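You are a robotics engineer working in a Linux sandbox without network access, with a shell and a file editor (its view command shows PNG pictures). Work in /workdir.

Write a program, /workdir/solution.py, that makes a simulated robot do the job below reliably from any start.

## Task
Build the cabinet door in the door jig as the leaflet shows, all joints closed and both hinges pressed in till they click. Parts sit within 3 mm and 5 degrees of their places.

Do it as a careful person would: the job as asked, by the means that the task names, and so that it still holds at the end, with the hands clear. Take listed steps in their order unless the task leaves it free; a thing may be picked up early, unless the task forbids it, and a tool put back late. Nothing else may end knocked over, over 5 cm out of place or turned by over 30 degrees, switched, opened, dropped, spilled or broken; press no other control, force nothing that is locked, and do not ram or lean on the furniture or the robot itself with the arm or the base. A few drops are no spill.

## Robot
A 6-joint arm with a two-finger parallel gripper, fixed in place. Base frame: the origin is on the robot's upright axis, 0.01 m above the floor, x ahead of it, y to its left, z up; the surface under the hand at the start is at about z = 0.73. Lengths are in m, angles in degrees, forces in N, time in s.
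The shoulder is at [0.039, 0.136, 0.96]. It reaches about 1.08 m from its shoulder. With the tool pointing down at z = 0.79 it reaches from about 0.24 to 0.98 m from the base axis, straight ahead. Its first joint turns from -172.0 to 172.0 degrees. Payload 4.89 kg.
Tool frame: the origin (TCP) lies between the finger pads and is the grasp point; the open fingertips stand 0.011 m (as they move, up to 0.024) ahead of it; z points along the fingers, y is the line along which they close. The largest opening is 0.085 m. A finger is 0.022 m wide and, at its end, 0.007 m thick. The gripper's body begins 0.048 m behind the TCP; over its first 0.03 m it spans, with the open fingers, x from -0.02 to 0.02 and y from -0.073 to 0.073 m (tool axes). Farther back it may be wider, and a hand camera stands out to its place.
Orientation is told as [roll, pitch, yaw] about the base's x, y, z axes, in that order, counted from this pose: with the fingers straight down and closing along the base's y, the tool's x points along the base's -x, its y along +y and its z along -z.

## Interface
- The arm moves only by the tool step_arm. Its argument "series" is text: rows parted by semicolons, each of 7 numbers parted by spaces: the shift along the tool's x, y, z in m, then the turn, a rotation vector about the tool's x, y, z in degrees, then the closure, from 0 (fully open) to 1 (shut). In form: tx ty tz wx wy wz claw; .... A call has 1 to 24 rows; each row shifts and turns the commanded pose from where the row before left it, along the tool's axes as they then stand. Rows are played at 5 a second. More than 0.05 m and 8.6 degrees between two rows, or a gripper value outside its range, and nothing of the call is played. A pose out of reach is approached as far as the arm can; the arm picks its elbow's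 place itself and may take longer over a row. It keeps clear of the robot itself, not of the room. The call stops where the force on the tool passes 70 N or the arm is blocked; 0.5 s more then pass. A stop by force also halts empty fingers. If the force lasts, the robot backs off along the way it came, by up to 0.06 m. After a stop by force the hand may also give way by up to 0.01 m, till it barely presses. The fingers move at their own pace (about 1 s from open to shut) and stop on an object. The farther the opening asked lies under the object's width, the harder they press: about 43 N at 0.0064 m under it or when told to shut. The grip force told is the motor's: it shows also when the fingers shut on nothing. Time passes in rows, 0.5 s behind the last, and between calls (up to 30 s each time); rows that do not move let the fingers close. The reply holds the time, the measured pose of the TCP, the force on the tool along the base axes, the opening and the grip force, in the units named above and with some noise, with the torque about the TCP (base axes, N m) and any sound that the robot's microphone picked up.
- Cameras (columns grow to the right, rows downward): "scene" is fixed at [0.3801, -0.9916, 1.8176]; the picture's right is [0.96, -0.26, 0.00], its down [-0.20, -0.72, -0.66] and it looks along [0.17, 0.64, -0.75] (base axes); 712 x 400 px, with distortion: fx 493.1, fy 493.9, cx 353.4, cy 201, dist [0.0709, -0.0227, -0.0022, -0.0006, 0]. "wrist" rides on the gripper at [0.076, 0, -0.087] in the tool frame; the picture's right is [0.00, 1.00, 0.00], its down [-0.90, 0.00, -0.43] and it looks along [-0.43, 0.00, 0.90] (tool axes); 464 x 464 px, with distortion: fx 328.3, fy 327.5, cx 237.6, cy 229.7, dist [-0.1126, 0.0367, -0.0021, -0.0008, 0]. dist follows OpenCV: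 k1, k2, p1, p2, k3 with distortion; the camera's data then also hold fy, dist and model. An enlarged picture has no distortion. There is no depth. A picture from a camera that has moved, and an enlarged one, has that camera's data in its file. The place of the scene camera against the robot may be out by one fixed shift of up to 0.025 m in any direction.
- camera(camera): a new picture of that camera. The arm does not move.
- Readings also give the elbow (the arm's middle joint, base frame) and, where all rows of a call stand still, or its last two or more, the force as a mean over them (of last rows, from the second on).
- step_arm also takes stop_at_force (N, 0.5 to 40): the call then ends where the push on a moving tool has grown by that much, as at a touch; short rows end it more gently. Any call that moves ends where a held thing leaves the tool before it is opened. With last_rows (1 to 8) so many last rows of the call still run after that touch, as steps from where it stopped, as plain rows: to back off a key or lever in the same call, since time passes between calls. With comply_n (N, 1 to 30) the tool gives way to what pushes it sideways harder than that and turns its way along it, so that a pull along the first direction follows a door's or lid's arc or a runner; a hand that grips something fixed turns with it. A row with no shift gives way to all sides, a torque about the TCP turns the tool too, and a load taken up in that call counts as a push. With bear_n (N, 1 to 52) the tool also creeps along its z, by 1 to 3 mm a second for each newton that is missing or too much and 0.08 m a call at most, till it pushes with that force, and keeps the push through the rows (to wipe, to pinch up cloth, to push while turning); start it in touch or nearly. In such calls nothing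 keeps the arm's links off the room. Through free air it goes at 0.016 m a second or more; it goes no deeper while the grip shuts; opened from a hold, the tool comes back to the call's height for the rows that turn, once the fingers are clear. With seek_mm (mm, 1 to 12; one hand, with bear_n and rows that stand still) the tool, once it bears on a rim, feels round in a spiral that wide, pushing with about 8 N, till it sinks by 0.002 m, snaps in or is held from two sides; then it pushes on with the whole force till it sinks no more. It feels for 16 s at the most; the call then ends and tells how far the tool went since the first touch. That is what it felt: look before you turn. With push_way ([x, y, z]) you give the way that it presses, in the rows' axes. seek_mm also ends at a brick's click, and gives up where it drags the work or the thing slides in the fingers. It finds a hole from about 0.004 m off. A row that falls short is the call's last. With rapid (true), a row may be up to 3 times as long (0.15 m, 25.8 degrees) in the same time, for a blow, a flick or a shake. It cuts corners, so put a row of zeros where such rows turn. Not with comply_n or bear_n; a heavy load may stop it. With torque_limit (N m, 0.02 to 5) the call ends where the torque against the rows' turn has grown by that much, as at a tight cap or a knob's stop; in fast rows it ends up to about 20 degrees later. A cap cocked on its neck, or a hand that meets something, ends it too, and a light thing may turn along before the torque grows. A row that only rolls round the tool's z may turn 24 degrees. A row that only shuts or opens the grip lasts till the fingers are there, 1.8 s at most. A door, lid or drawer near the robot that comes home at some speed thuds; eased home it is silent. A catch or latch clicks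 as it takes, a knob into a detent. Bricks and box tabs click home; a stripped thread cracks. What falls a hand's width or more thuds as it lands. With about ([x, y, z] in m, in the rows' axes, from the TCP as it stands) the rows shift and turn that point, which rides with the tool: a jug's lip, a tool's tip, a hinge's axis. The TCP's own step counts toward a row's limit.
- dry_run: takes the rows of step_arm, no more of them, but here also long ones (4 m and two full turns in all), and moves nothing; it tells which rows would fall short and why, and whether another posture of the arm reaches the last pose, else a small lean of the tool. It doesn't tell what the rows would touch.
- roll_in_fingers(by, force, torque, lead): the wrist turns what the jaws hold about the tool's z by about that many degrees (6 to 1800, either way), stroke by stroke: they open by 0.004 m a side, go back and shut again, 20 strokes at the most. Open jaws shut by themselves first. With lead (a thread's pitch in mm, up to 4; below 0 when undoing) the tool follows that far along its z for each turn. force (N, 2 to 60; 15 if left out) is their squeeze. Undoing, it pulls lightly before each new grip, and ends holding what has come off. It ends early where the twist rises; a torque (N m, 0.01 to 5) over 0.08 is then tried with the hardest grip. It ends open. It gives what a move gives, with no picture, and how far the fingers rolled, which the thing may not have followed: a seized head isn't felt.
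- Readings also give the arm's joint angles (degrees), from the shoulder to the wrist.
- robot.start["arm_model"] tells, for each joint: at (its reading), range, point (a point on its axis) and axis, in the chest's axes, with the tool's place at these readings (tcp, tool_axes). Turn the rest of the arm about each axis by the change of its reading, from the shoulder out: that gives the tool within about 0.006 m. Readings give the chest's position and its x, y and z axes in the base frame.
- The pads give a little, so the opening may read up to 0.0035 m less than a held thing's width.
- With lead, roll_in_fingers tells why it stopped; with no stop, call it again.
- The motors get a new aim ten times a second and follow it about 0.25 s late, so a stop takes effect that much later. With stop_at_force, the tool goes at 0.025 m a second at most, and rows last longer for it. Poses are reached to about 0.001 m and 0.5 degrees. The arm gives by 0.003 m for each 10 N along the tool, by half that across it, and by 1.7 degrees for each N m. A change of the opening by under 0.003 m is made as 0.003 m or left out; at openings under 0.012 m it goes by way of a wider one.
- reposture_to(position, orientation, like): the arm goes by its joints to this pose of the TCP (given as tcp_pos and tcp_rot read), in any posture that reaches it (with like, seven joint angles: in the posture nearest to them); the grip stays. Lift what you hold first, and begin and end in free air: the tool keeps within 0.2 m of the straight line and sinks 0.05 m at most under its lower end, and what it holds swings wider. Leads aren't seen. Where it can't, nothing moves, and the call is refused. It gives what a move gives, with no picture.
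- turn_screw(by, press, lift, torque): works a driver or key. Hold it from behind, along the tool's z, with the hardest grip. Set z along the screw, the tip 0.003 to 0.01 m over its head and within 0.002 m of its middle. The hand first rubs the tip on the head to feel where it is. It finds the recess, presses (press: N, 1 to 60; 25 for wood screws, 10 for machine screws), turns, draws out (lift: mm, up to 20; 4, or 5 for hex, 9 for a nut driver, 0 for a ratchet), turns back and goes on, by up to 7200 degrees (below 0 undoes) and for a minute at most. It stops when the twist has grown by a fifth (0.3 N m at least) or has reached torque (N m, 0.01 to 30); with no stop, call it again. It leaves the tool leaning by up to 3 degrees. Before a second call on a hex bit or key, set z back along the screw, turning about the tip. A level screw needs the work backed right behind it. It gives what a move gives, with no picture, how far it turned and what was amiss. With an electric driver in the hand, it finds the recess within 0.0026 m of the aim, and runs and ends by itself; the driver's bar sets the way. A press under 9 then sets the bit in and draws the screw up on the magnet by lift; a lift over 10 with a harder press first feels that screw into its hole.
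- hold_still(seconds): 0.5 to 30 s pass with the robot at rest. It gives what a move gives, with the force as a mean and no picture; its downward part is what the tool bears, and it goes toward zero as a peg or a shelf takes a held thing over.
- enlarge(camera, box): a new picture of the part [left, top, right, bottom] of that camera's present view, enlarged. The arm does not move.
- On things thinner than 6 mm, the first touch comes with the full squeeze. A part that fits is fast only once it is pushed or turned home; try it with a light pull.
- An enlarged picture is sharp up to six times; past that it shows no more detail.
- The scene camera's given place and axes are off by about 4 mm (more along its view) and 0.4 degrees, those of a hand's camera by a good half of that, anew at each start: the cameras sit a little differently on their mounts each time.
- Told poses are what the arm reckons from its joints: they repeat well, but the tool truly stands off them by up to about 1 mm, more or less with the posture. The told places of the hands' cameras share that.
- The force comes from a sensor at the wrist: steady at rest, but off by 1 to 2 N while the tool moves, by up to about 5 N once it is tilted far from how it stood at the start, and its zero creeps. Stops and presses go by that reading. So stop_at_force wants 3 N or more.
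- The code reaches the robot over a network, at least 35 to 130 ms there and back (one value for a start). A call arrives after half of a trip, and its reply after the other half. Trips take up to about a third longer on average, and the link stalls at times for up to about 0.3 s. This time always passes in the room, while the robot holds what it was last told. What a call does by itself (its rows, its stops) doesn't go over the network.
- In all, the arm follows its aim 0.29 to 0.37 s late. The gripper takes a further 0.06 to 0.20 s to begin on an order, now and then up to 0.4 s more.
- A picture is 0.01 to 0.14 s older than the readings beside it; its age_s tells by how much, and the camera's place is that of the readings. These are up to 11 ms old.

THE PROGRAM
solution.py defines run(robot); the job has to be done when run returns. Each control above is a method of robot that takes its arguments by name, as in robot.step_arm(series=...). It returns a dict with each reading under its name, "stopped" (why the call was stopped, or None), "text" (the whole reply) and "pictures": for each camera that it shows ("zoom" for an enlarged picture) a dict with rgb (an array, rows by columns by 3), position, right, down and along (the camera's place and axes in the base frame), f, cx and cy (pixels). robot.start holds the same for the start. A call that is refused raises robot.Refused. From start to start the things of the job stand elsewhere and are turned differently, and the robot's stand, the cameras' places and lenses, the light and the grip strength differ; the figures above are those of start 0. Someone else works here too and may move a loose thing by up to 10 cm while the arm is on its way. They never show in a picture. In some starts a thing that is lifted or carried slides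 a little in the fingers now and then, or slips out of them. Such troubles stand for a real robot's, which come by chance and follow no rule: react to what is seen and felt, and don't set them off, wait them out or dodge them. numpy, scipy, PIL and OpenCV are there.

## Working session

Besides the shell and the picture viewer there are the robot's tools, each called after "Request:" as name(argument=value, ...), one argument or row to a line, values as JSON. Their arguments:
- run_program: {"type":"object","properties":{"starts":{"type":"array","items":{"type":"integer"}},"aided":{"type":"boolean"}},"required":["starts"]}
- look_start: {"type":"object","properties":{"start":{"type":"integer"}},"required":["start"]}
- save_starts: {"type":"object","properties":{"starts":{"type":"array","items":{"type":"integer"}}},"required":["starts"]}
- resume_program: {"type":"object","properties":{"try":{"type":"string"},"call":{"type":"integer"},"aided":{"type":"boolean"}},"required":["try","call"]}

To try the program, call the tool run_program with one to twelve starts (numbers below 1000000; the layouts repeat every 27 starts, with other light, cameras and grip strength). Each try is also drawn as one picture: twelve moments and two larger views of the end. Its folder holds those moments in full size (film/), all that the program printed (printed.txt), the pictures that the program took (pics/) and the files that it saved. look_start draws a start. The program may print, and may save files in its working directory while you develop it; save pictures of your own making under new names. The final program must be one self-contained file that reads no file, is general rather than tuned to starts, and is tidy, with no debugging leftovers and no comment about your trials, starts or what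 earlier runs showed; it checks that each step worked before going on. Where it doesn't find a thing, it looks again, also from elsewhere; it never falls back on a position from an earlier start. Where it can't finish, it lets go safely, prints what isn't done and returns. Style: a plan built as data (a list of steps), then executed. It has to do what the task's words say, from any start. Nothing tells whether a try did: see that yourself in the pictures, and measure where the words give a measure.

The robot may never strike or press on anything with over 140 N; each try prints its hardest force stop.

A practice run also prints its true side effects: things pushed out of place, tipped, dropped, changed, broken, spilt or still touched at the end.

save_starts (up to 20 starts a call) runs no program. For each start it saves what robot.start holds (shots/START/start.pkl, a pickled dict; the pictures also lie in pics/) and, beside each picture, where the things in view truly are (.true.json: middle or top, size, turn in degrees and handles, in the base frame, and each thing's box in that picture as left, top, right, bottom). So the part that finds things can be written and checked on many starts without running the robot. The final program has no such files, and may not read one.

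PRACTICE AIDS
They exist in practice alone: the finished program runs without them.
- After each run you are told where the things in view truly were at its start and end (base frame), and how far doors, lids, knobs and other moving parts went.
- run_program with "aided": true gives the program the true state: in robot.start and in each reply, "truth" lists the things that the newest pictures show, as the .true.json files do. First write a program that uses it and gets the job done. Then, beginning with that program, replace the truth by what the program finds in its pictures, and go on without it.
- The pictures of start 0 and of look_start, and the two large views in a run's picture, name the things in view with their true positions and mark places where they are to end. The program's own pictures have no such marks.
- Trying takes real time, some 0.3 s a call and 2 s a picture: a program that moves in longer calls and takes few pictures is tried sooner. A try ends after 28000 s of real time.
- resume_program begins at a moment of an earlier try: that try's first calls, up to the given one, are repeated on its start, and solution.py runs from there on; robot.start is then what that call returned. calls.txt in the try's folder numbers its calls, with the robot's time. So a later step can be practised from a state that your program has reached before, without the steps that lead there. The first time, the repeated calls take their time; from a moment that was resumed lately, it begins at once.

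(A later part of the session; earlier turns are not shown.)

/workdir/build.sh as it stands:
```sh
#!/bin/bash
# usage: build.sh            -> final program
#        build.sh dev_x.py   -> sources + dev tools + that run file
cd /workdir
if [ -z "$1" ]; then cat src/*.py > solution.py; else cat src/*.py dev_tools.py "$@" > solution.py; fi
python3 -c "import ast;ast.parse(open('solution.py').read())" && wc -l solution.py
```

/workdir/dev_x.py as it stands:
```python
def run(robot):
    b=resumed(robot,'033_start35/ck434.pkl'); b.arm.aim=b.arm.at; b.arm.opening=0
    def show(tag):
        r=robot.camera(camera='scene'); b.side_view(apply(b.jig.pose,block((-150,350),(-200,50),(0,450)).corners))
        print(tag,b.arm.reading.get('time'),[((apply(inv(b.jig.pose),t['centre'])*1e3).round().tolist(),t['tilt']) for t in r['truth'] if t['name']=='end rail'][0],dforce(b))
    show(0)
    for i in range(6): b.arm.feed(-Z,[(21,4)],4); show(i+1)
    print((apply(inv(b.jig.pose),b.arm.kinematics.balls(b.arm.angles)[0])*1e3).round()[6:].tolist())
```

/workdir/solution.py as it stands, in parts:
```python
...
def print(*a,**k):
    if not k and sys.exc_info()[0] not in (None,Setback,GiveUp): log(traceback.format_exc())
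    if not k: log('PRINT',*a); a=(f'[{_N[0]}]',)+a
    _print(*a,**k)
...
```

Request:
run_program(
  starts=[81,82,83,84,85,86,87,88,89,90,91,92],
  aided=true,
)

```text
start 81: the program ran to its end; ended at 1148 s after 710 calls; force stops 0; side effects: none; picture: runs/042_start81/film.png
truly, at the start (base frame, m): plain stile middle [0.677, -0.087, 0.758], turned -90.0 degrees; end rail middle [0.8, 0.35, 0.742], turned 81.0 degrees; end rail middle [0.872, 0.219, 0.742], turned 16.0 degrees; center rail middle [0.581, 0.094, 0.752], turned -166.0 degrees; door slat middle [0.554, -0.495, 0.763], turned -84.0 degrees; door slat middle [0.59, -0.492, 0.763], turned -84.0 degrees; door slat middle [0.626, -0.489, 0.763], turned -84.0 degrees; door slat middle [0.662, -0.483, 0.763], turned -84.0 degrees; door slat middle [0.698, -0.482, 0.763], turned -84.0 degrees; door slat middle [0.733, -0.474, 0.763], turned -84.0 degrees; door slat middle [0.769, -0.473, 0.763], turned -84.0 degrees; door slat middle [0.805, -0.471, 0.763], turned -84.0 degrees; hinge stile middle [0.582, -0.076, 0.742], turned -76.0 degrees; cup hinge middle [0.544, 0.377, 0.743], turned 21.0 degrees; cup hinge middle [0.65, 0.367, 0.743], turned 50.0 degrees; slat block middle [0.68, -0.482, 0.744], turned -84.0 degrees
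truly, at the end (base frame, m): plain stile middle [0.757, -0.106, 0.77], turned -87.0 degrees; end rail middle [0.75, 0.064, 0.867], turned -87.0 degrees; end rail middle [0.766, -0.276, 0.867], turned 93.0 degrees; center rail middle [0.758, -0.106, 0.867], turned -87.0 degrees; door slat middle [0.761, -0.188, 0.925], turned 92.0 degrees; door slat middle [0.762, -0.189, 0.885], turned 92.0 degrees; door slat middle [0.762, -0.189, 0.846], turned 93.0 degrees; door slat middle [0.761, -0.188, 0.807], turned 93.0 degrees; door slat middle [0.754, -0.024, 0.925], turned 92.0 degrees; door slat middle [0.754, -0.024, 0.885], turned 92.0 degrees; door slat middle [0.754, -0.024, 0.846], turned 93.0 degrees; door slat middle [0.754, -0.024, 0.807], turned 93.0 degrees; hinge stile middle [0.757, -0.106, 0.964], turned -87.0 degrees; cup hinge middle [0.726, -0.213, 0.967], turned -87.0 degrees; cup hinge middle [0.716, -0.003, 0.967], turned -87.0 degrees
[158] fit the left rail: the end rail is not where it was
[710] The door is built.

start 82: the program ran to its end; ended at 1182 s after 764 calls; force stops 0; side effects: none; picture: runs/042_start82/film.png
truly, at the start (base frame, m): plain stile middle [0.644, -0.046, 0.765], turned -84.0 degrees; end rail middle [0.513, 0.39, 0.749], turned 9.0 degrees; end rail middle [0.832, -0.045, 0.758], turned 133.0 degrees; center rail middle [0.684, -0.032, 0.749], turned -175.0 degrees; door slat middle [0.595, -0.364, 0.77], turned -90.0 degrees; door slat middle [0.631, -0.365, 0.77], turned -90.0 degrees; door slat middle [0.667, -0.366, 0.77], turned -90.0 degrees; door slat middle [0.703, -0.364, 0.77], turned -90.0 degrees; door slat middle [0.739, -0.367, 0.77], turned -90.0 degrees; door slat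 middle [0.775, -0.363, 0.77], turned -90.0 degrees; door slat middle [0.811, -0.366, 0.77], turned -90.0 degrees; door slat middle [0.847, -0.368, 0.77], turned -90.0 degrees; hinge stile middle [0.531, -0.039, 0.749], turned -85.0 degrees; cup hinge middle [0.517, 0.285, 0.75], turned -105.0 degrees; cup hinge middle [0.811, 0.358, 0.75], turned 32.0 degrees; rail block middle [0.668, 0.23, 0.756], turned -90.0 degrees
truly, at the end (base frame, m): plain stile middle [0.756, -0.049, 0.777], turned -85.0 degrees; end rail middle [0.772, -0.218, 0.874], turned 95.0 degrees; end rail middle [0.74, 0.12, 0.874], turned -85.0 degrees; center rail middle [0.756, -0.049, 0.874], turned -85.0 degrees; door slat middle [0.764, -0.131, 0.932], turned -85.0 degrees; door slat middle [0.764, -0.131, 0.893], turned -85.0 degrees; door slat middle [0.763, -0.131, 0.853], turned -85.0 degrees; door slat middle [0.764, -0.131, 0.814], turned -85.0 degrees; door slat middle [0.748, 0.033, 0.932], turned -85.0 degrees; door slat middle [0.748, 0.033, 0.893], turned -85.0 degrees; door slat middle [0.748, 0.034, 0.853], turned -85.0 degrees; door slat middle [0.748, 0.033, 0.814], turned -85.0 degrees; hinge stile middle [0.756, -0.049, 0.971], turned -85.0 degrees; cup hinge middle [0.73, -0.157, 0.974], turned -85.0 degrees; cup hinge middle [0.71, 0.052, 0.974], turned -85.0 degrees
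[764] The door is built.

start 83: the program ran to its end; ended at 1201 s after 760 calls; force stops 0; side effects: none; picture: runs/042_start83/film.png
truly, at the start (base frame, m): plain stile middle [0.671, -0.252, 0.763], turned -94.0 degrees; end rail middle [0.858, 0.201, 0.748], turned 96.0 degrees; end rail middle [0.853, -0.096, 0.755], turned 167.0 degrees; center rail middle [0.91, -0.219, 0.748], turned -33.0 degrees; door slat middle [0.57, -0.558, 0.768], turned -105.0 degrees; door slat middle [0.604, -0.569, 0.768], turned -105.0 degrees; door slat middle [0.639, -0.579, 0.768], turned -105.0 degrees; door slat middle [0.674, -0.587, 0.768], turned -105.0 degrees; door slat middle [0.708, -0.599, 0.768], turned -105.0 degrees; door slat middle [0.744, -0.604, 0.768], turned -105.0 degrees; door slat middle [0.778, -0.617, 0.768], turned -105.0 degrees; door slat middle [0.812, -0.628, 0.768], turned -105.0 degrees; hinge stile middle [0.567, -0.206, 0.748], turned -97.0 degrees; cup hinge middle [0.719, 0.245, 0.748], turned -66.0 degrees; cup hinge middle [0.939, 0.139, 0.748], turned 2.0 degrees
truly, at the end (base frame, m): plain stile middle [0.772, -0.253, 0.775], turned -95.0 degrees; end rail middle [0.786, -0.083, 0.872], turned -95.0 degrees; end rail middle [0.758, -0.422, 0.872], turned 85.0 degrees; center rail middle [0.772, -0.253, 0.872], turned 85.0 degrees; door slat middle [0.765, -0.335, 0.93], turned -95.0 degrees; door slat middle [0.765, -0.335, 0.891], turned -95.0 degrees; door slat middle [0.766, -0.335, 0.851], turned -95.0 degrees; door slat middle [0.765, -0.334, 0.812], turned -95.0 degrees; door slat middle [0.779, -0.171, 0.93], turned -95.0 degrees; door slat middle [0.779, -0.17, 0.891], turned -95.0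 degrees; door slat middle [0.778, -0.171, 0.851], turned -95.0 degrees; door slat middle [0.778, -0.171, 0.812], turned 85.0 degrees; hinge stile middle [0.772, -0.252, 0.969], turned -95.0 degrees; cup hinge middle [0.727, -0.354, 0.972], turned -95.0 degrees; cup hinge middle [0.744, -0.145, 0.972], turned -95.0 degrees
[177] fit the right rail: the end rail slipped out of the fingers
[270] fit the left slat 1: the slat slipped out of the fingers
[760] The door is built.

start 84: the program ran to its end; ended at 1182 s after 782 calls; force stops 0; side effects: none; picture: runs/042_start84/film.png
truly, at the start (base frame, m): plain stile middle [0.599, -0.103, 0.774], turned -87.0 degrees; end rail middle [0.719, -0.079, 0.771], turned 155.0 degrees; end rail middle [0.606, 0.428, 0.759], turned 74.0 degrees; center rail middle [0.837, 0.208, 0.759], turned 163.0 degrees; door slat middle [0.662, -0.424, 0.779], turned -95.0 degrees; door slat middle [0.698, -0.428, 0.779], turned -95.0 degrees; door slat middle [0.734, -0.432, 0.779], turned -95.0 degrees; door slat middle [0.77, -0.433, 0.779], turned -95.0 degrees; door slat middle [0.805, -0.439, 0.779], turned -95.0 degrees; door slat middle [0.841, -0.437, 0.779], turned -95.0 degrees; door slat middle [0.877, -0.444, 0.779], turned -95.0 degrees; door slat middle [0.913, -0.449, 0.779], turned -95.0 degrees; hinge stile middle [0.525, -0.02, 0.759], turned -84.0 degrees; cup hinge middle [0.479, 0.267, 0.759], turned 7.0 degrees; cup hinge middle [0.717, 0.313, 0.759], turned 16.0 degrees
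truly, at the end (base frame, m): plain stile middle [0.734, -0.074, 0.786], turned -85.0 degrees; end rail middle [0.749, -0.244, 0.883], turned 95.0 degrees; end rail middle [0.72, 0.095, 0.883], turned -85.0 degrees; center rail middle [0.735, -0.074, 0.883], turned -85.0 degrees; door slat middle [0.742, -0.157, 0.942], turned 94.0 degrees; door slat middle [0.742, -0.157, 0.902], turned 95.0 degrees; door slat middle [0.742, -0.157, 0.863], turned 95.0 degrees; door slat middle [0.741, -0.156, 0.823], turned 95.0 degrees; door slat middle [0.728, 0.008, 0.942], turned 94.0 degrees; door slat middle [0.728, 0.007, 0.902], turned 95.0 degrees; door slat middle [0.728, 0.008, 0.863], turned 95.0 degrees; door slat middle [0.728, 0.008, 0.823], turned 95.0 degrees; hinge stile middle [0.734, -0.074, 0.981], turned -85.0 degrees; cup hinge middle [0.707, -0.182, 0.983], turned -85.0 degrees; cup hinge middle [0.69, 0.027, 0.983], turned -85.0 degrees
[782] The door is built.

start 85: the program ran to its end; ended at 1391 s after 862 calls; force stops 0; side effects: none; picture: runs/042_start85/film.png
truly, at the start (base frame, m): plain stile middle [0.704, -0.205, 0.757], turned -84.0 degrees; end rail middle [0.927, -0.008, 0.742], turned 152.0 degrees; end rail middle [0.9, -0.173, 0.749], turned 83.0 degrees; center rail middle [0.741, -0.17, 0.749], turned 9.0 degrees; door slat middle [0.682, -0.513, 0.762], turned -88.0 degrees; door slat middle [0.718, -0.513, 0.762], turned -88.0 degrees; door slat middle [0.754, -0.513, 0.762], turned -88.0 degrees; door slat middle [0.79, -0.509, 0.762], turned -88.0 degrees; door slat middle [0.826, -0.511, 0.762], turned -88.0 degrees; door slat middle [0.862, -0.506, 0.762], turned -88.0 degrees; door slat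 middle [0.898, -0.508, 0.762], turned -88.0 degrees; door slat middle [0.934, -0.508, 0.762], turned -88.0 degrees; hinge stile middle [0.598, -0.22, 0.742], turned 90.0 degrees; cup hinge middle [0.747, 0.24, 0.742], turned -159.0 degrees; cup hinge middle [0.599, 0.056, 0.742], turned 20.0 degrees; slat block middle [0.808, -0.51, 0.743], turned -88.0 degrees
truly, at the end (base frame, m): plain stile middle [0.806, -0.19, 0.769], turned -93.0 degrees; end rail middle [0.796, -0.36, 0.866], turned 87.0 degrees; end rail middle [0.816, -0.02, 0.866], turned -93.0 degrees; center rail middle [0.806, -0.19, 0.866], turned -93.0 degrees; door slat middle [0.801, -0.273, 0.925], turned -94.0 degrees; door slat middle [0.802, -0.272, 0.885], turned -93.0 degrees; door slat middle [0.802, -0.272, 0.846], turned -93.0 degrees; door slat middle [0.801, -0.272, 0.806], turned -93.0 degrees; door slat middle [0.811, -0.107, 0.925], turned -94.0 degrees; door slat middle [0.811, -0.108, 0.885], turned -94.0 degrees; door slat middle [0.811, -0.107, 0.846], turned -93.0 degrees; door slat middle [0.811, -0.107, 0.806], turned -93.0 degrees; hinge stile middle [0.806, -0.19, 0.963], turned -93.0 degrees; cup hinge middle [0.776, -0.083, 0.967], turned -93.0 degrees; cup hinge middle [0.764, -0.293, 0.967], turned -93.0 degrees
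[329] fit the left slat 2: the slat slipped out of the fingers
[356] fit the left slat 2: the slat slipped out of the fingers
[639] fit the right slat 4: the slat slipped out of the fingers
[862] The door is built.

start 86: the program ran to its end; ended at 1347 s after 838 calls; force stops 0; side effects: none; picture: runs/042_start86/film.png
truly, at the start (base frame, m): plain stile middle [0.747, -0.165, 0.773], turned 100.0 degrees; end rail middle [0.903, -0.098, 0.766], turned -62.0 degrees; end rail middle [0.752, 0.027, 0.773], turned -169.0 degrees; center rail middle [0.805, 0.351, 0.758], turned -13.0 degrees; door slat middle [0.624, -0.439, 0.778], turned -93.0 degrees; door slat middle [0.66, -0.442, 0.778], turned -93.0 degrees; door slat middle [0.696, -0.445, 0.778], turned -93.0 degrees; door slat middle [0.732, -0.445, 0.778], turned -93.0 degrees; door slat middle [0.768, -0.45, 0.778], turned -93.0 degrees; door slat middle [0.804, -0.448, 0.778], turned -93.0 degrees; door slat middle [0.84, -0.454, 0.778], turned -93.0 degrees; door slat middle [0.876, -0.458, 0.778], turned -93.0 degrees; hinge stile middle [0.642, -0.148, 0.758], turned -88.0 degrees; cup hinge middle [0.879, 0.341, 0.758], turned 127.0 degrees; cup hinge middle [0.646, 0.392, 0.758], turned 16.0 degrees
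truly, at the end (base frame, m): plain stile middle [0.827, -0.105, 0.785], turned -89.0 degrees; end rail middle [0.828, -0.276, 0.882], turned 91.0 degrees; end rail middle [0.825, 0.065, 0.882], turned -89.0 degrees; center rail middle [0.827, -0.105, 0.882], turned 91.0 degrees; door slat middle [0.828, -0.188, 0.94], turned -90.0 degrees; door slat middle [0.828, -0.187, 0.901], turned -90.0 degrees; door slat middle [0.828, -0.188, 0.862], turned -90.0 degrees; door slat middle [0.828, -0.187, 0.822], turned -89.0 degrees; door slat middle [0.826, -0.022, 0.94], turned -90.0 degrees; door slat middle [0.827, -0.023, 0.901], turned -90.0 degrees; door slat middle [0.827, -0.023, 0.862], turned -90.0 degrees; door slat middle [0.826, -0.022, 0.822], turned -89.0 degrees; hinge stile middle [0.826, -0.105, 0.979], turned -89.0 degrees; cup hinge middle [0.789, -0.001, 0.982], turned -89.0 degrees; cup hinge middle [0.791, -0.211, 0.982], turned -89.0 degrees
[340] fit the left slat 2: the slat slipped out of the fingers
[365] fit the left slat 2: the slat slipped out of the fingers
[662] fit the hinge stile: the hinge stile slipped out of the fingers
[770] fit the left hinge: the cup hinge slipped out of the fingers
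[838] The door is built.

start 87: the program ran to its end; ended at 1122 s after 734 calls; force stops 0; side effects: none; picture: runs/042_start87/film.png
truly, at the start (base frame, m): plain stile middle [0.671, -0.247, 0.771], turned 88.0 degrees; end rail middle [0.901, 0.137, 0.755], turned 18.0 degrees; end rail middle [0.783, -0.26, 0.767], turned -78.0 degrees; center rail middle [0.914, -0.164, 0.755], turned -141.0 degrees; door slat middle [0.576, -0.567, 0.775], turned -101.0 degrees; door slat middle [0.611, -0.576, 0.775], turned -101.0 degrees; door slat middle [0.646, -0.584, 0.775], turned -101.0 degrees; door slat middle [0.682, -0.589, 0.775], turned -101.0 degrees; door slat middle [0.717, -0.599, 0.775], turned -101.0 degrees; door slat middle [0.753, -0.601, 0.775], turned -101.0 degrees; door slat middle [0.787, -0.612, 0.775], turned -101.0 degrees; door slat middle [0.822, -0.621, 0.775], turned -101.0 degrees; hinge stile middle [0.582, -0.209, 0.755], turned -91.0 degrees; cup hinge middle [0.591, 0.181, 0.756], turned 16.0 degrees; cup hinge middle [0.706, 0.257, 0.756], turned -63.0 degrees; rail block middle [0.768, 0.041, 0.762], turned -96.0 degrees
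truly, at the end (base frame, m): plain stile middle [0.755, -0.277, 0.783], turned 84.0 degrees; end rail middle [0.772, -0.107, 0.88], turned -96.0 degrees; end rail middle [0.738, -0.446, 0.88], turned 84.0 degrees; center rail middle [0.755, -0.277, 0.88], turned 84.0 degrees; door slat middle [0.746, -0.359, 0.938], turned -96.0 degrees; door slat middle [0.746, -0.359, 0.898], turned -96.0 degrees; door slat middle [0.747, -0.359, 0.859], turned -96.0 degrees; door slat middle [0.746, -0.359, 0.819], turned -96.0 degrees; door slat middle [0.763, -0.195, 0.938], turned -96.0 degrees; door slat middle [0.763, -0.195, 0.898], turned -96.0 degrees; door slat middle [0.763, -0.196, 0.859], turned -96.0 degrees; door slat middle [0.763, -0.195, 0.819], turned -96.0 degrees; hinge stile middle [0.754, -0.277, 0.977], turned -96.0 degrees; cup hinge middle [0.708, -0.378, 0.98], turned -96.0 degrees; cup hinge middle [0.729, -0.169, 0.98], turned -96.0 degrees
[734] The door is built.

start 88: the program ran to its end; ended at 1246 s after 793 calls; force stops 0; side effects: none; picture: runs/042_start88/film.png
truly, at the start (base frame, m): plain stile middle [0.771, -0.08, 0.767], turned -82.0 degrees; end rail middle [0.639, 0.235, 0.751], turned 11.0 degrees; end rail middle [0.921, 0.294, 0.751], turned -162.0 degrees; center rail middle [0.727, 0.367, 0.751], turned 88.0 degrees; door slat middle [0.719, -0.425, 0.771], turned -86.0 degrees; door slat middle [0.755, -0.423, 0.771], turned -86.0 degrees; door slat middle [0.791, -0.421, 0.771], turned -86.0 degrees; door slat middle [0.827, -0.416, 0.771], turned -86.0 degrees; door slat middle [0.863, -0.417, 0.771], turned -86.0 degrees; door slat middle [0.898, -0.41, 0.771], turned -86.0 degrees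; door slat middle [0.935, -0.41, 0.771], turned -86.0 degrees; door slat middle [0.971, -0.409, 0.771], turned -86.0 degrees; hinge stile middle [0.644, -0.083, 0.751], turned -89.0 degrees; cup hinge middle [0.681, 0.426, 0.752], turned 88.0 degrees; cup hinge middle [0.908, 0.116, 0.779], turned 54.0 degrees
truly, at the end (base frame, m): plain stile middle [0.854, -0.054, 0.779], turned -86.0 degrees; end rail middle [0.866, -0.224, 0.876], turned 94.0 degrees; end rail middle [0.843, 0.116, 0.876], turned -86.0 degrees; center rail middle [0.855, -0.054, 0.876], turned -86.0 degrees; door slat middle [0.86, -0.137, 0.934], turned -87.0 degrees; door slat middle [0.86, -0.136, 0.894], turned -86.0 degrees; door slat middle [0.86, -0.137, 0.855], turned -87.0 degrees; door slat middle [0.86, -0.136, 0.815], turned -86.0 degrees; door slat middle [0.849, 0.028, 0.934], turned -87.0 degrees; door slat middle [0.849, 0.028, 0.894], turned -87.0 degrees; door slat middle [0.849, 0.029, 0.855], turned -86.0 degrees; door slat middle [0.849, 0.028, 0.815], turned -86.0 degrees; hinge stile middle [0.854, -0.054, 0.973], turned -86.0 degrees; cup hinge middle [0.812, 0.048, 0.976], turned -86.0 degrees; cup hinge middle [0.825, -0.162, 0.976], turned -86.0 degrees
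[65] fit the plain stile: the cup hinge is not seen under the fingers
[793] The door is built.

start 89: the program ran to its end; ended at 1032 s after 704 calls; force stops 0; side effects: none; picture: runs/042_start89/film.png
truly, at the start (base frame, m): plain stile middle [0.751, -0.147, 0.775], turned -96.0 degrees; end rail middle [0.737, 0.329, 0.759], turned 4.0 degrees; end rail middle [0.912, 0.319, 0.759], turned 26.0 degrees; center rail middle [0.684, 0.077, 0.759], turned 89.0 degrees; door slat middle [0.623, -0.469, 0.78], turned -96.0 degrees; door slat middle [0.659, -0.474, 0.78], turned -96.0 degrees; door slat middle [0.694, -0.479, 0.78], turned -96.0 degrees; door slat middle [0.73, -0.481, 0.78], turned -96.0 degrees; door slat middle [0.766, -0.488, 0.78], turned -96.0 degrees; door slat middle [0.802, -0.487, 0.78], turned -96.0 degrees; door slat middle [0.837, -0.495, 0.78], turned -96.0 degrees; door slat middle [0.873, -0.501, 0.78], turned -96.0 degrees; hinge stile middle [0.647, -0.16, 0.759], turned -86.0 degrees; cup hinge middle [0.805, 0.356, 0.76], turned 99.0 degrees; cup hinge middle [0.68, 0.151, 0.76], turned 175.0 degrees; slat block middle [0.748, -0.484, 0.761], turned -96.0 degrees
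truly, at the end (base frame, m): plain stile middle [0.855, -0.159, 0.787], turned -96.0 degrees; end rail middle [0.836, -0.328, 0.884], turned 84.0 degrees; end rail middle [0.874, 0.01, 0.884], turned -96.0 degrees; center rail middle [0.855, -0.159, 0.884], turned -96.0 degrees; door slat middle [0.846, -0.241, 0.942], turned -97.0 degrees; door slat middle [0.846, -0.241, 0.902], turned -97.0 degrees; door slat middle [0.846, -0.241, 0.863], turned -97.0 degrees; door slat middle [0.845, -0.241, 0.824], turned -96.0 degrees; door slat middle [0.864, -0.077, 0.942], turned -97.0 degrees; door slat middle [0.864, -0.078, 0.902], turned -97.0 degrees; door slat middle [0.864, -0.077, 0.863], turned -97.0 degrees; door slat middle [0.864, -0.078, 0.824], turned -96.0 degrees; hinge stile middle [0.854, -0.16, 0.981], turned -96.0 degrees; cup hinge middle [0.83, -0.051, 0.983], turned -96.0 degrees; cup hinge middle [0.807, -0.26, 0.983], turned -96.0 degrees
[704] The door is built.

start 90: the program ran to its end; ended at 1090 s after 738 calls; force stops 0; side effects: none; picture: runs/042_start90/film.png
truly, at the start (base frame, m): plain stile middle [0.601, -0.089, 0.757], turned -90.0 degrees; end rail middle [0.511, 0.282, 0.757], turned 18.0 degrees; end rail middle [0.865, 0.132, 0.741], turned 21.0 degrees; center rail middle [0.575, 0.437, 0.741], turned -67.0 degrees; door slat middle [0.503, -0.507, 0.762], turned -90.0 degrees; door slat middle [0.539, -0.508, 0.762], turned -90.0 degrees; door slat middle [0.575, -0.51, 0.762], turned -90.0 degrees; door slat middle [0.611, -0.508, 0.762], turned -90.0 degrees; door slat middle [0.647, -0.511, 0.762], turned -90.0 degrees; door slat middle [0.683, -0.507, 0.762], turned -90.0 degrees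; door slat middle [0.719, -0.511, 0.762], turned -90.0 degrees; door slat middle [0.755, -0.513, 0.762], turned -90.0 degrees; hinge stile middle [0.5, -0.078, 0.741], turned -91.0 degrees; cup hinge middle [0.809, 0.049, 0.742], turned 55.0 degrees; cup hinge middle [0.654, 0.373, 0.742], turned -81.0 degrees
truly, at the end (base frame, m): plain stile middle [0.709, -0.132, 0.769], turned -91.0 degrees; end rail middle [0.711, 0.038, 0.866], turned -91.0 degrees; end rail middle [0.707, -0.302, 0.866], turned 89.0 degrees; center rail middle [0.709, -0.132, 0.866], turned 89.0 degrees; door slat middle [0.709, -0.215, 0.924], turned -91.0 degrees; door slat middle [0.709, -0.215, 0.885], turned -91.0 degrees; door slat middle [0.708, -0.214, 0.845], turned -91.0 degrees; door slat middle [0.708, -0.214, 0.806], turned -91.0 degrees; door slat middle [0.711, -0.05, 0.924], turned -91.0 degrees; door slat middle [0.711, -0.05, 0.885], turned -91.0 degrees; door slat middle [0.711, -0.05, 0.845], turned -91.0 degrees; door slat middle [0.71, -0.049, 0.806], turned -91.0 degrees; hinge stile middle [0.709, -0.132, 0.963], turned -91.0 degrees; cup hinge middle [0.672, -0.236, 0.965], turned -91.0 degrees; cup hinge middle [0.674, -0.026, 0.965], turned -91.0 degrees
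[732] check the door: the top of the door stood 2.1 mm out and was trued up
[738] The door is built.

start 91: the program ran to its end; ended at 1174 s after 743 calls; force stops 0; side effects: none; picture: runs/042_start91/film.png
truly, at the start (base frame, m): plain stile middle [0.69, -0.111, 0.764], turned -94.0 degrees; end rail middle [0.607, 0.299, 0.748], turned -121.0 degrees; end rail middle [0.895, -0.076, 0.755], turned 140.0 degrees; center rail middle [0.805, -0.079, 0.76], turned 121.0 degrees; door slat middle [0.577, -0.438, 0.769], turned -94.0 degrees; door slat middle [0.613, -0.442, 0.769], turned -94.0 degrees; door slat middle [0.649, -0.445, 0.769], turned -94.0 degrees; door slat middle [0.685, -0.445, 0.769], turned -94.0 degrees; door slat middle [0.72, -0.451, 0.769], turned -94.0 degrees; door slat middle [0.757, -0.449, 0.769], turned -94.0 degrees; door slat middle [0.792, -0.455, 0.769], turned -94.0 degrees; door slat middle [0.828, -0.459, 0.769], turned -94.0 degrees; hinge stile middle [0.605, -0.106, 0.748], turned -94.0 degrees; cup hinge middle [0.667, 0.343, 0.749], turned 88.0 degrees; cup hinge middle [0.836, 0.282, 0.749], turned 129.0 degrees; rail block middle [0.764, 0.184, 0.755], turned -94.0 degrees
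truly, at the end (base frame, m): plain stile middle [0.794, -0.118, 0.776], turned 86.0 degrees; end rail middle [0.783, -0.288, 0.873], turned 86.0 degrees; end rail middle [0.805, 0.051, 0.873], turned -94.0 degrees; center rail middle [0.794, -0.118, 0.873], turned -94.0 degrees; door slat middle [0.789, -0.2, 0.931], turned 86.0 degrees; door slat middle [0.789, -0.201, 0.891], turned 86.0 degrees; door slat middle [0.789, -0.2, 0.852], turned 86.0 degrees; door slat middle [0.789, -0.201, 0.813], turned 86.0 degrees; door slat middle [0.8, -0.036, 0.931], turned 86.0 degrees; door slat middle [0.8, -0.036, 0.891], turned 86.0 degrees; door slat middle [0.8, -0.036, 0.852], turned 86.0 degrees; door slat middle [0.799, -0.036, 0.813], turned 86.0 degrees; hinge stile middle [0.794, -0.119, 0.97], turned -94.0 degrees; cup hinge middle [0.751, -0.221, 0.973], turned -94.0 degrees; cup hinge middle [0.765, -0.011, 0.973], turned -94.0 degrees
[743] The door is built.

start 92: the program ran to its end; ended at 1468 s after 908 calls; force stops 0; side effects: none; picture: runs/042_start92/film.png
truly, at the start (base frame, m): plain stile middle [0.609, 0.024, 0.767], turned -97.0 degrees; end rail middle [0.871, 0.057, 0.751], turned 155.0 degrees; end rail middle [0.83, 0.026, 0.77], turned -147.0 degrees; center rail middle [0.702, -0.015, 0.763], turned -162.0 degrees; door slat middle [0.526, -0.328, 0.772], turned -118.0 degrees; door slat middle [0.557, -0.346, 0.772], turned -118.0 degrees; door slat middle [0.589, -0.364, 0.772], turned -118.0 degrees; door slat middle [0.621, -0.379, 0.772], turned -118.0 degrees; door slat middle [0.651, -0.399, 0.772], turned -118.0 degrees; door slat middle [0.685, -0.412, 0.772], turned -118.0 degrees; door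 slat middle [0.715, -0.432, 0.772], turned -118.0 degrees; door slat middle [0.746, -0.451, 0.772], turned -118.0 degrees; hinge stile middle [0.535, -0.035, 0.751], turned -94.0 degrees; cup hinge middle [0.549, 0.305, 0.752], turned 155.0 degrees; cup hinge middle [0.629, 0.462, 0.752], turned 41.0 degrees; slat block middle [0.636, -0.389, 0.753], turned -118.0 degrees
truly, at the end (base frame, m): plain stile middle [0.73, -0.039, 0.779], turned -93.0 degrees; end rail middle [0.722, -0.209, 0.876], turned 88.0 degrees; end rail middle [0.737, 0.131, 0.876], turned -92.0 degrees; center rail middle [0.73, -0.039, 0.876], turned 88.0 degrees; door slat middle [0.726, -0.121, 0.934], turned 87.0 degrees; door slat middle [0.726, -0.122, 0.895], turned -93.0 degrees; door slat middle [0.726, -0.121, 0.855], turned 87.0 degrees; door slat middle [0.726, -0.122, 0.816], turned -93.0 degrees; door slat middle [0.733, 0.044, 0.934], turned -93.0 degrees; door slat middle [0.734, 0.043, 0.895], turned -93.0 degrees; door slat middle [0.734, 0.043, 0.855], turned -93.0 degrees; door slat middle [0.733, 0.043, 0.816], turned -93.0 degrees; hinge stile middle [0.729, -0.039, 0.973], turned -92.0 degrees; cup hinge middle [0.689, -0.142, 0.976], turned -92.0 degrees; cup hinge middle [0.698, 0.067, 0.976], turned -92.0 degrees
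[95] fit the plain stile: the center rail slipped out of the fingers
[122] fit the plain stile: the center rail slipped out of the fingers
[563] fit the right slat 2: the slat slipped out of the fingers
[670] fit the right slat 4: the slat slipped out of the fingers
[695] fit the right slat 4: the slat slipped out of the fingers
[908] The door is built.
```

View /workdir/runs/042_start92/film.png

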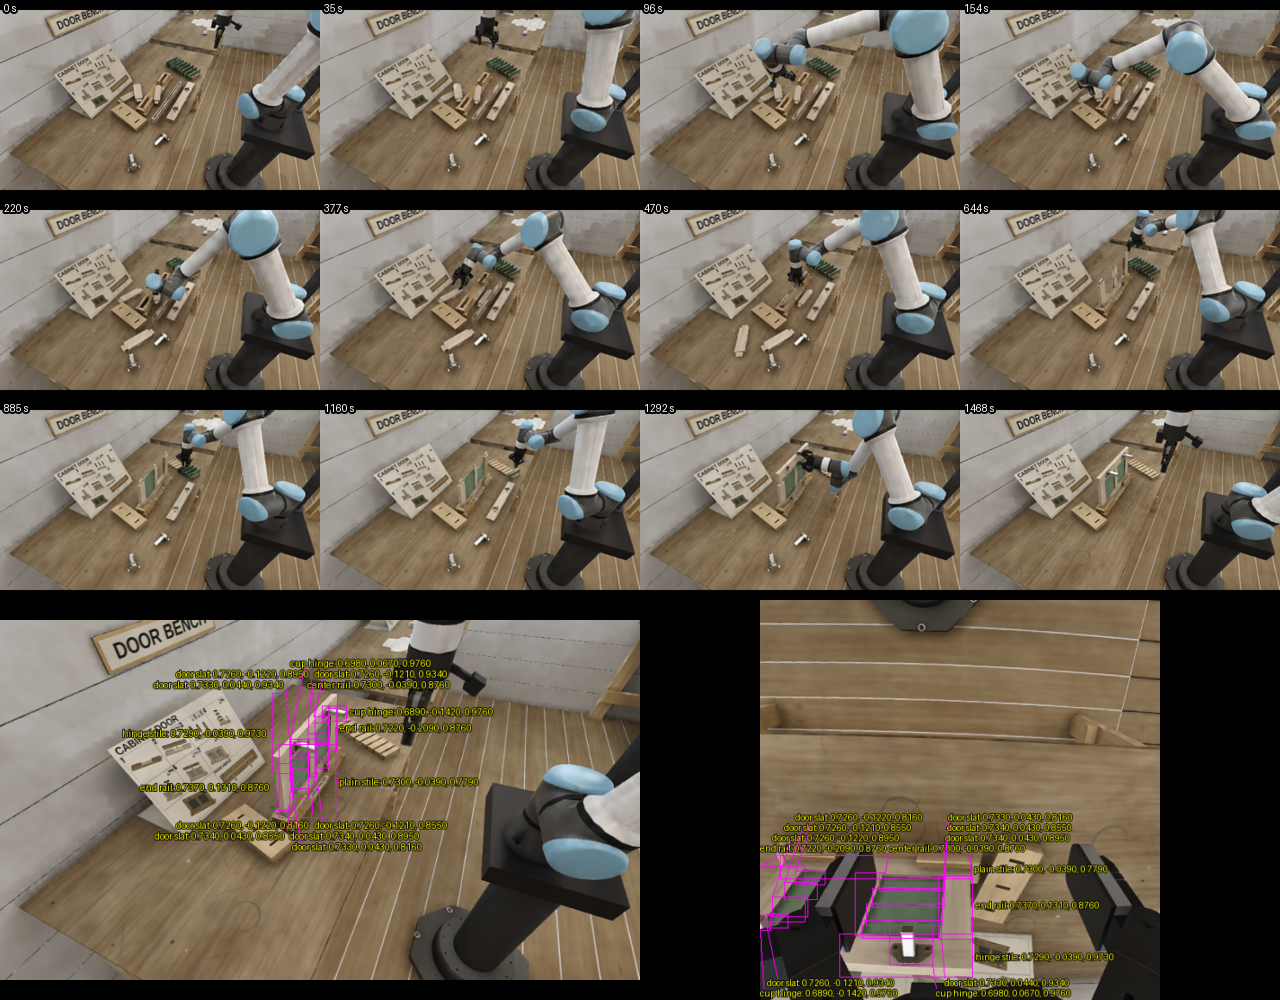

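```bash
cd /workdir; ./build.sh; cat > t/lint.py <<'E'
import ast,re,collections
s=open('/workdir/solution.py').read(); t=ast.parse(s)
L=s.split('\n'); print('lines>120:',sum(len(l)>120 for l in L),' >130:',sum(len(l)>130 for l in L))
words=collections.Counter(re.findall(r'\w+',s))
defs=[n.name for n in ast.walk(t) if isinstance(n,(ast.FunctionDef,ast.ClassDef))]
defs+=[x.id for n in t.body if isinstance(n,ast.Assign) for g in n.targets for x in ast.walk(g) if isinstance(x,ast.Name)]
defs+=[(a.asname or a.name) for n in t.body if isinstance(n,(ast.Import,ast.ImportFrom)) for a in n.names]
print('unused',[d for d in defs if words[d]<2])
st={n.attr for n in ast.walk(t) if isinstance(n,ast.Attribute) and isinstance(n.ctx,ast.Store)}; ld={n.attr for n in ast.walk(t) if isinstance(n,ast.Attribute) and isinstance(n.ctx,ast.Load)}
print('attrs',st-ld)
for f in ast.walk(t):
    if isinstance(f,ast.FunctionDef):
        names=[n for n in ast.walk(f) if isinstance(n,ast.Name)]
        u={n.id for n in names if isinstance(n.ctx,ast.Store)}|{a.arg for a in f.args.args}
        u-={n.id for n in names if isinstance(n.ctx,ast.Load)}|{'_','self'}
        if u: print(f.name,u)
E
python3 t/lint.py
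```

```text
2345 solution.py
lines>120: 50  >130: 11
unused []
attrs set()
```

```bash
cd /workdir && cat src/a_math.py | head -40; cat src/d_arm.py; awk 'length>120 {print FILENAME":"FNR": "$0}' src/*.py | sed 's/^src\///; s/_[a-z]*\.py//; s/:  */: /' 
```

```text
"""Builds the cabinet door of the leaflet upright in the door jig.

Things are found by fitting their edges to pictures of the hand camera. The door's frame has its
origin on the jig's floor, X along the jig (to the right as seen from the hinge side), Y away from
the hinge side and Z up; each part's own frame lies as it does in the finished door.
"""
import functools
import itertools
from collections import namedtuple

import cv2
import numpy as np
from scipy.spatial import ConvexHull
from scipy.spatial.transform import Rotation

MM = 0.001
X, Y, Z = np.eye(3)


class Setback(Exception):
    """A step did not work out, but it may be tried again."""


class GiveUp(Exception):
    """The job cannot be finished."""


# ---------------------------------------------------------------- poses

def pose(rotation=None, place=(0, 0, 0)):
    T = np.eye(4)
    if rotation is not None:
        T[:3, :3] = rotation
    T[:3, 3] = place
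    return T


def shift(x=0.0, y=0.0, z=0.0):
    return pose(place=(x, y, z))

# ---------------------------------------------------------------- the arm

OPEN = 0.0851
CAMERA = shift(0.0754, 0.0003, -0.0862) @ turn(Y, -25.5) @ turn(Z, 90)


def finger_reach(gap):
    """How far the fingertips stand ahead of the TCP at this opening."""
    return min(0.0243, np.sqrt(0.0571 ** 2 - (gap / 2 - 0.005) ** 2) - 0.032)


@functools.lru_cache(maxsize=None)
def hand_solids(gap_mm):
    """The hand in the tool frame: two pads, then the rest of the fingers, the body and the camera."""
    half, tip = gap_mm / 2, finger_reach(gap_mm * MM) / MM
    finger = [(22, (half, half + 7.5), (tip - 37.5, tip)),
              (15, (half + 7, half + 13.5), (tip - 41, tip - 6)),
              (28, (half + 1, half + 18), (tip - 58, tip - 38)),
              (28, (half + 15, half + 32), (tip - 62, tip - 44)),
              (39, (half * 0.5, half * 0.55 + 51), (tip - 80, tip - 56))]
    solids = [block(x, np.sort(np.multiply(y, side)), z) for x, y, z in finger for side in (1, -1)]
    return solids + [block(39, 130 + gap_mm * 0.2, (-95, -48)), block(75, 75, (-196, -99)),
                     block((-53, -30), 36, (-123, -83)), block((38, 72), 10, (-127, -102)),
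                     block((66, 98), 25, (-115, -82))]


class Kinematics:
    """Joint angles (degrees) against tool poses, elbow up and wrist not flipped."""

    def __init__(self, start):
        model = start["arm_model"]
        point, axis = np.array(model["point"]), np.array(model["axis"])
        sideways = axis[1]

        def length(a, b):
            return np.linalg.norm(np.cross(point[b] - point[a], sideways))

        self.shoulder = point[0] + start["chest position"]
        self.upper, self.fore = length(1, 3), length(3, 4)
        self.wrist = (point[5] - point[6]) @ axis[5]
        self.offset = (point[6] - point[0]) @ sideways
        self.hand = (model["tcp"] - point[5]) @ axis[6]
        self.low, self.high = np.delete(np.array(model["range"]), 2, 0).T + [[4], [-4]]
        self.low[2], self.high[2] = 14, 150
        self.low[3] = 15
        self.low[5], self.high[5] = self.low[5] - 2, self.high[5] + 2
        self.low[4], self.high[4] = 22, 158

    def angles(self, T, slack=0):
        """The joint angles for a tool pose, or None where it is out of easy reach."""
        w = T[:3, 3] - self.hand * T[:3, 2] - self.shoulder
        span = np.hypot(w[0], w[1])
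        if span < 0.22:
            return None
        base = heading(w) - np.degrees(np.arcsin(self.offset / span))
        M = turn(Z, -base)[:3, :3] @ T[:3, :3] * [-1, 1, -1]
        lean, swing, roll = np.arctan2(M[0, 2], M[2, 2]), -np.arcsin(np.clip(M[1, 2], -1, 1)), np.arctan2(M[1, 0], M[1, 1])
        out = np.sqrt(span ** 2 - self.offset ** 2) - self.wrist * np.cos(lean)
        up = w[2] + self.wrist * np.sin(lean)
        cosine = (out ** 2 + up ** 2 - self.upper ** 2 - self.fore ** 2) / (2 * self.upper * self.fore)
        if abs(cosine) > 1:
            return None
        elbow = np.arccos(cosine)
        lift = np.arctan2(out, up) - np.arctan2(self.fore * np.sin(elbow), self.upper + self.fore * cosine)
        q = np.r_[base, np.degrees([lift, elbow, lift + elbow - lean, np.pi / 2 - swing, -roll])]
        return q if np.all(q >= self.low - slack) and np.all(q <= self.high + slack) else None

    def frames(self, q):
        """The frames of the shoulder, the elbow, the first and the last wrist joint, and the tool."""
        shoulder = moved(turn(Z, q[0]) @ turn(Y, q[1]), self.shoulder)
        elbow = shoulder @ shift(z=self.upper) @ turn(Y, q[2])
        first = elbow @ shift(z=self.fore) @ turn(Y, -q[3])
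        last = first @ shift(self.wrist, self.offset) @ turn(X, 90 - q[4])
        return shoulder, elbow, first, last, last @ shift(z=-self.hand) @ tool_down(-q[5])

    def tool(self, q):
        return self.frames(q)[-1]

    def balls(self, q):
        """Middles and radii of balls that cover the arm's links."""
        _, elbow, first, last, _ = self.frames(q)
        links = [(elbow, (0, 0, 0), (0, 0.14, 0), 3), (elbow, (0, 0.007, 0.06), (0, 0.007, self.fore - 0.03), 9),
                 (first, (0, -0.02, 0), (0, 0.1, 0), 5), (first, (-0.025, self.offset, 0), (0.07, self.offset, 0), 4),
                 (last, (0, 0, 0.025), (0, 0, -0.065), 4)]
        middles = np.vstack([apply(frame, np.linspace(*run)) for frame, *run in links])
        return middles, np.r_[[0.07] * 3, [0.052] * 11, [0.045] * 11]


class Arm:
    """Plays tool poses as rows and keeps track of the commanded pose."""

    def __init__(self, robot):
        self.robot = robot
        self.kinematics = Kinematics(robot.start)
        self.reading = robot.start
        self.aim = self.at
        self.opening = self.gap
        self.heard = ""

    @property
    def at(self):
        rotation = Rotation.from_euler("xyz", self.reading["tcp_rot"], degrees=True).as_matrix()
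        return pose(rotation * [-1, 1, -1], self.reading["tcp_pos"])

    @property
    def gap(self):
        return self.reading["finger_gap"]

    @property
    def force(self):
        return np.array(self.reading["ft_force"])

    @property
    def torque(self):
        return np.array(self.reading["wrist_torque"])

    @property
    def angles(self):
        return np.delete(self.reading["joint angles"], 2)

    def play(self, poses, rest=0, **options):
        """Go through the poses, one a row, then rest for some rows. True if nothing stopped the arm."""
        poses = list(poses) + [poses[-1]] * rest
        closure = np.clip(1 - self.opening / OPEN, 0, 1)
        for first in range(0, len(poses), 24):
            rows, way = [], [self.aim]
            for T in poses[first:first + 24]:
                step = untwist(inv(way[-1]) @ T)
                move, spin = step[:3].round(4), np.degrees(step[3:]).round(1)
                rows.append(" ".join(f"{v:.4f}" for v in (*move, *spin, closure)))
                way.append(way[-1] @ twist(np.r_[move, np.radians(spin)]))
            self.reading = self.robot.step_arm(series="; ".join(rows), **options)
            self.heard += self.reading["text"]
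            self.aim = way[-1]
            halted = bool(self.reading["stopped"]) or "out of reach" in self.reading["text"]
            if halted:
                self.aim = self._nearest(way)
            distance, angle = apart(self.aim, self.at)
            slack = np.linalg.norm(self.force) / 10 + (0 if rest > 1 and first + 24 >= len(poses) else 0.5)
            if distance > (0.9 + 4 * slack) * MM or angle > 0.6 + 1.5 * slack:
                self.aim = self.at
            if halted:
                return False
        return True

    def _nearest(self, way):
        here = self.at
        fine = [way[0]] + [T for a, b in zip(way, way[1:]) for T in line(a, b, 0.3 * MM, 0.2)]
        return min(fine, key=lambda T: np.dot(apart(T, here), (1, MM)))

    def go(self, T, step=0.04, rest=0, **options):
        return self.play(line(self.aim, T, step), rest, **options)

    def feed(self, way, legs, force):
        """Go along a way by legs of (length, step) in mm. False if the push grew by the force before the end."""
        counts = [(length, round(length / step)) for length, step in legs]
        gone = np.cumsum([length / count for length, count in counts for _ in range(count)])
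        return self.play([moved(self.aim, way * length * MM) for length in gone], stop_at_force=force)

    def wait(self, rows=2):
        self.play([self.aim] * rows)

    def set_opening(self, gap):
        self.opening = gap
        self.wait(2)

    def settle(self, T, points, way, tolerance):
        """Bring these points of the tool frame where pose T puts them, most exactly across a way.

        The arm drops very small changes of its aim, so each try comes in from a step aside on all axes.
        """
        correction = np.zeros(6)
        for attempt in range(7):
            aim = T @ twist(correction)
            aside = moved(pose(turn(np.ones(3), 1.2)[:3, :3] @ aim[:3, :3], aim[:3, 3]), np.array([-2.5, 2.5, 3]) * MM)
            self.play(line(self.aim, aside, 0.02) + [aside, aim], rest=3)
            miss = np.linalg.norm((apply(self.at, points) - apply(T, points)) * (1 - 0.7 * np.abs(way)), axis=1).max()
            if miss < tolerance * (1 + attempt / 5):
                return
            correction += 0.5 * untwist(inv(self.at) @ T)


b:114: areas = np.linalg.norm(np.cross(triangles[:, 1] - triangles[:, 0], triangles[:, 2] - triangles[:, 0]), axis=1) / 2
c:107: poses += [slanted(shape, 0, 0, lift) for lift in (19, 30, 39)] + [slanted(shape, 0, roll, 0) for roll in (18, 36, 60)]
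c:108: poses += [slanted(shape, slope, 0, 0) for slope in slopes] + [slanted(shape, 1.5 * slope, 0, 12) for slope in slopes[:2]]
c:133: for axis, tilt, lift in [(X, 0, 20), (X, 0, 31), (X, 0, 39), *itertools.product((X, Y), (20, -20), [0])]]
c:151: for name, shape, x in (("center rail", CENTER_RAIL, 0), ("left rail", END_RAIL, -170), ("right rail", END_RAIL, 170)):
c:152: yield Seat(name, shape, shift(x * MM, 0, 0.122) @ turn(Z, 180 * (x > 0)), -Z, 22, 0, {"plain stile": (x, 0, 50)})
c:156: yield Seat(f"{bay} slat {i + 1}", SLAT, shift(side * 0.0825, 0, (foot + 19.75) * MM), -Z, 216 - foot, 182 - foot, joints)
d:57: lean, swing, roll = np.arctan2(M[0, 2], M[2, 2]), -np.arcsin(np.clip(M[1, 2], -1, 1)), np.arctan2(M[1, 0], M[1, 1])
e:206: jacobian = np.c_[own, np.cross(thing.shape.points[chosen], own), by_camera * (not thing.held), by_camera]
e:228: *_, offsets, window, contrast = self.match(view, thing.shape, self.relative(view, thing), chosen, 0.9 * MM)
e:251: profile = np.median(np.log(sample(view.tones, view.project(apply(T, grid[seen])))[..., 0] + 0.05), axis=0)
e:273: """From 0 to 1: how well edges and colour bear the thing out. Upright pale faces may take on the bench's colour."""
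f:17: tones, colours, clear = (cv2.warpPerspective(image, mapping, tuple(self.size), flags=cv2.INTER_LINEAR | cv2.WARP_INVERSE_MAP)
f:49: return np.flatnonzero(wanted & (apply(posture, points)[:, 2] < top * self.LAYER) & ~shape.hides(eye, points))
f:84: scores = np.sqrt(self._mean(turned_edges[:32], direction[:32], likely) * self._mean(turned_skin, colour, likely)
f:91: rivals = [other for other in kept if np.linalg.norm(apply(T, shape.middle) - apply(other, shape.middle)) < 0.03]
g:42: gaps -= np.abs(axes @ first.axes[i]) @ first.halves[i, :, None] + np.abs(axes @ second.axes[j]) @ second.halves[j, :, None]
g:110: yield [self.kinematics.tool(np.mean(ends, 0) + dice.normal([0, -20, 10, 0, 0, 0], [20, 12, 15, 25, 10, 40]))]
h:13: + [(0.7, y, 75, -4) for y in (0.38, 0.16, -0.06, -0.3)] + [(0.72, y, -85, -4) for y in (-0.5, -0.26, -0.02, 0.22)]
h:75: """Grows with the chance that the held part, if it fell on this way, would end off the bench or behind the jig."""
h:80: return np.sum(bounce + np.exp(edge / bounce) + 0.4 * ramp(behind / bounce, -1, 1) * ramp(np.abs(along), 0.4, 0.2))
h:110: pixels = lens["f"] * flat * (1 + lens["dist"][0] * square + lens["dist"][1] * square ** 2) + (lens["cx"], lens["cy"])
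h:166: options.append((tool, ray, 2 * hidden.mean() + 2 * (reach - distance), self.arm.kinematics.angles(tool)))
h:222: return thing, self.eye.likeness(thing, views, scene) * min(1, len(views) / wanted) * 0.75 ** afloat * 0.8 ** blank
h:300: missing = self.find_missing(views) and self.find_missing(views, (spot.middle[:2] - 0.2, spot.middle[:2] + 0.2))
h:346: return max((tried(self.side_camera @ shift(x, y), views, reaches) for x, y in offsets), key=lambda pair: pair[0])[1]
h:349: wide, *close = [self.side_view(np.vstack([thing.corners for thing in self.all(*shapes)])) for shapes in subjects]
h:373: for tool in sorted(self.stands_for(self.jig, 3, 0.34, (along, -along)), key=lambda T: -self.arm.kinematics.angles(T)[5]):
i:45: offsets, tilts = either_way({0: 0, 20: 0.2, 40: 0.8, 58: 2}), either_way({45: 0, 30: 0.1, 15: 0.2, 0: 0.2, 60: 1})
i:50: grips += pinches(origin, size, Y, way * Z, either_way({0: 0, 20: 2}), either_way({0: 0, 25: 3}), {16: 0, 11: 1})
i:51: grips += pinches(origin, size, Z, way * Y, either_way({0: 0, 20: 0.5, 38: 2}), either_way({0: 0, 12: 1, 25: 2}), {11: 0, 4.5: 1})
j:64: reserved = [Thing(SLAT_BLOCK, rack.pose @ shift(y=y)) for y in (-0.15, 0.15)] + [Thing(ROUND_THE_DOOR, self.jig.pose)]
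j:71: if self.overhang(apply(place, thing.shape.corners)) < 0 and (gap := box_gap(boxes_of(thing, place), others)) > 0.015:
j:72: spots.append((np.linalg.norm(place[:3, 3] - thing.middle) - 12 * gap + 2 * abs(np.hypot(x, y) - 0.68), place))
j:92: gaps = [box_gap(boxes((shape.solids, moved(place, up * MM * Z))), boxes_of(other)) for up in (0, 6, 14, 25, 45)]
j:95: return sorted((other for other in self.loose(*SMALL_PARTS) if other is not but and blocks(other)), key=lambda other: -other.middle[2])
j:109: tried = [self.fitted(shape, place, views, reaches, instead=thing) for place in places for reaches in (FINE, COARSE + FINE[4:])]
j:245: for share, gap, pitch, yaw in itertools.product((0, 0.2, -0.2, 0.35, -0.35), (0.045, 0), (0, 10, -10, 22, -22, 35, -35), (90, -90, 0, 180)):
j:264: return box_gap(boxes_of(thing, place), room.things) > gap and self.overhang(thing.middle[None] + vector) < farthest
j:268: return next(((tool, gap) for tool, gap in touches if room.passes((moved(tool, v) for v in vectors), gap, None, 2 * MM)), None)
j:324: length = next((drawn for drawn in np.arange(0, 0.13, 0.01) if in_reach(drawn, 14 if drawn else 12)), 0.13) - self.rack_drawn
k:39: left = self.coast(seat, grip.tool, grip.width, room) if room.passes(hovers, grip.width, None, 2 * MM) else None
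k:40: if left is None or seat.shape is HINGE and self.arm.kinematics.angles(place @ DOOR_GIVE @ grip.tool, 2) is None:
k:63: holds = [[self.best_hold(thing, goal_for, place, limit=2 * FAIR_COST) for goal_for in goals] for place in places]
k:76: gaps = {other: box_gap(boxes_of(thing), boxes_of(other)) for other in self.strays(*SMALL_PARTS) if other is not thing}
k:86: """Whether the part lies where the door will stand, or where taking it past the door will cost over the limit."""
k:336: at_home = max([merits[trial] for trial in trials if mismatch(thing.shape, trial.pose, home) < 3.5 * MM], default=0)
k:360: grip = next((grip for grip in pinches(np.zeros(3), size, closing, -Z, {0: 0}, either_way({0: 0, 20: 0}), {14: 0})
k:361: if room.passes([part.pose @ grip.tool @ shift(z=-back) for back in (0, 0.05)], grip.width + 0.03, None, MM)), None)
k:382: self.eye.fit([seen], views, [other for other in self.things if other is not stile], COARSE[3:] + FINE, {seen: spread(3, 1)})
```

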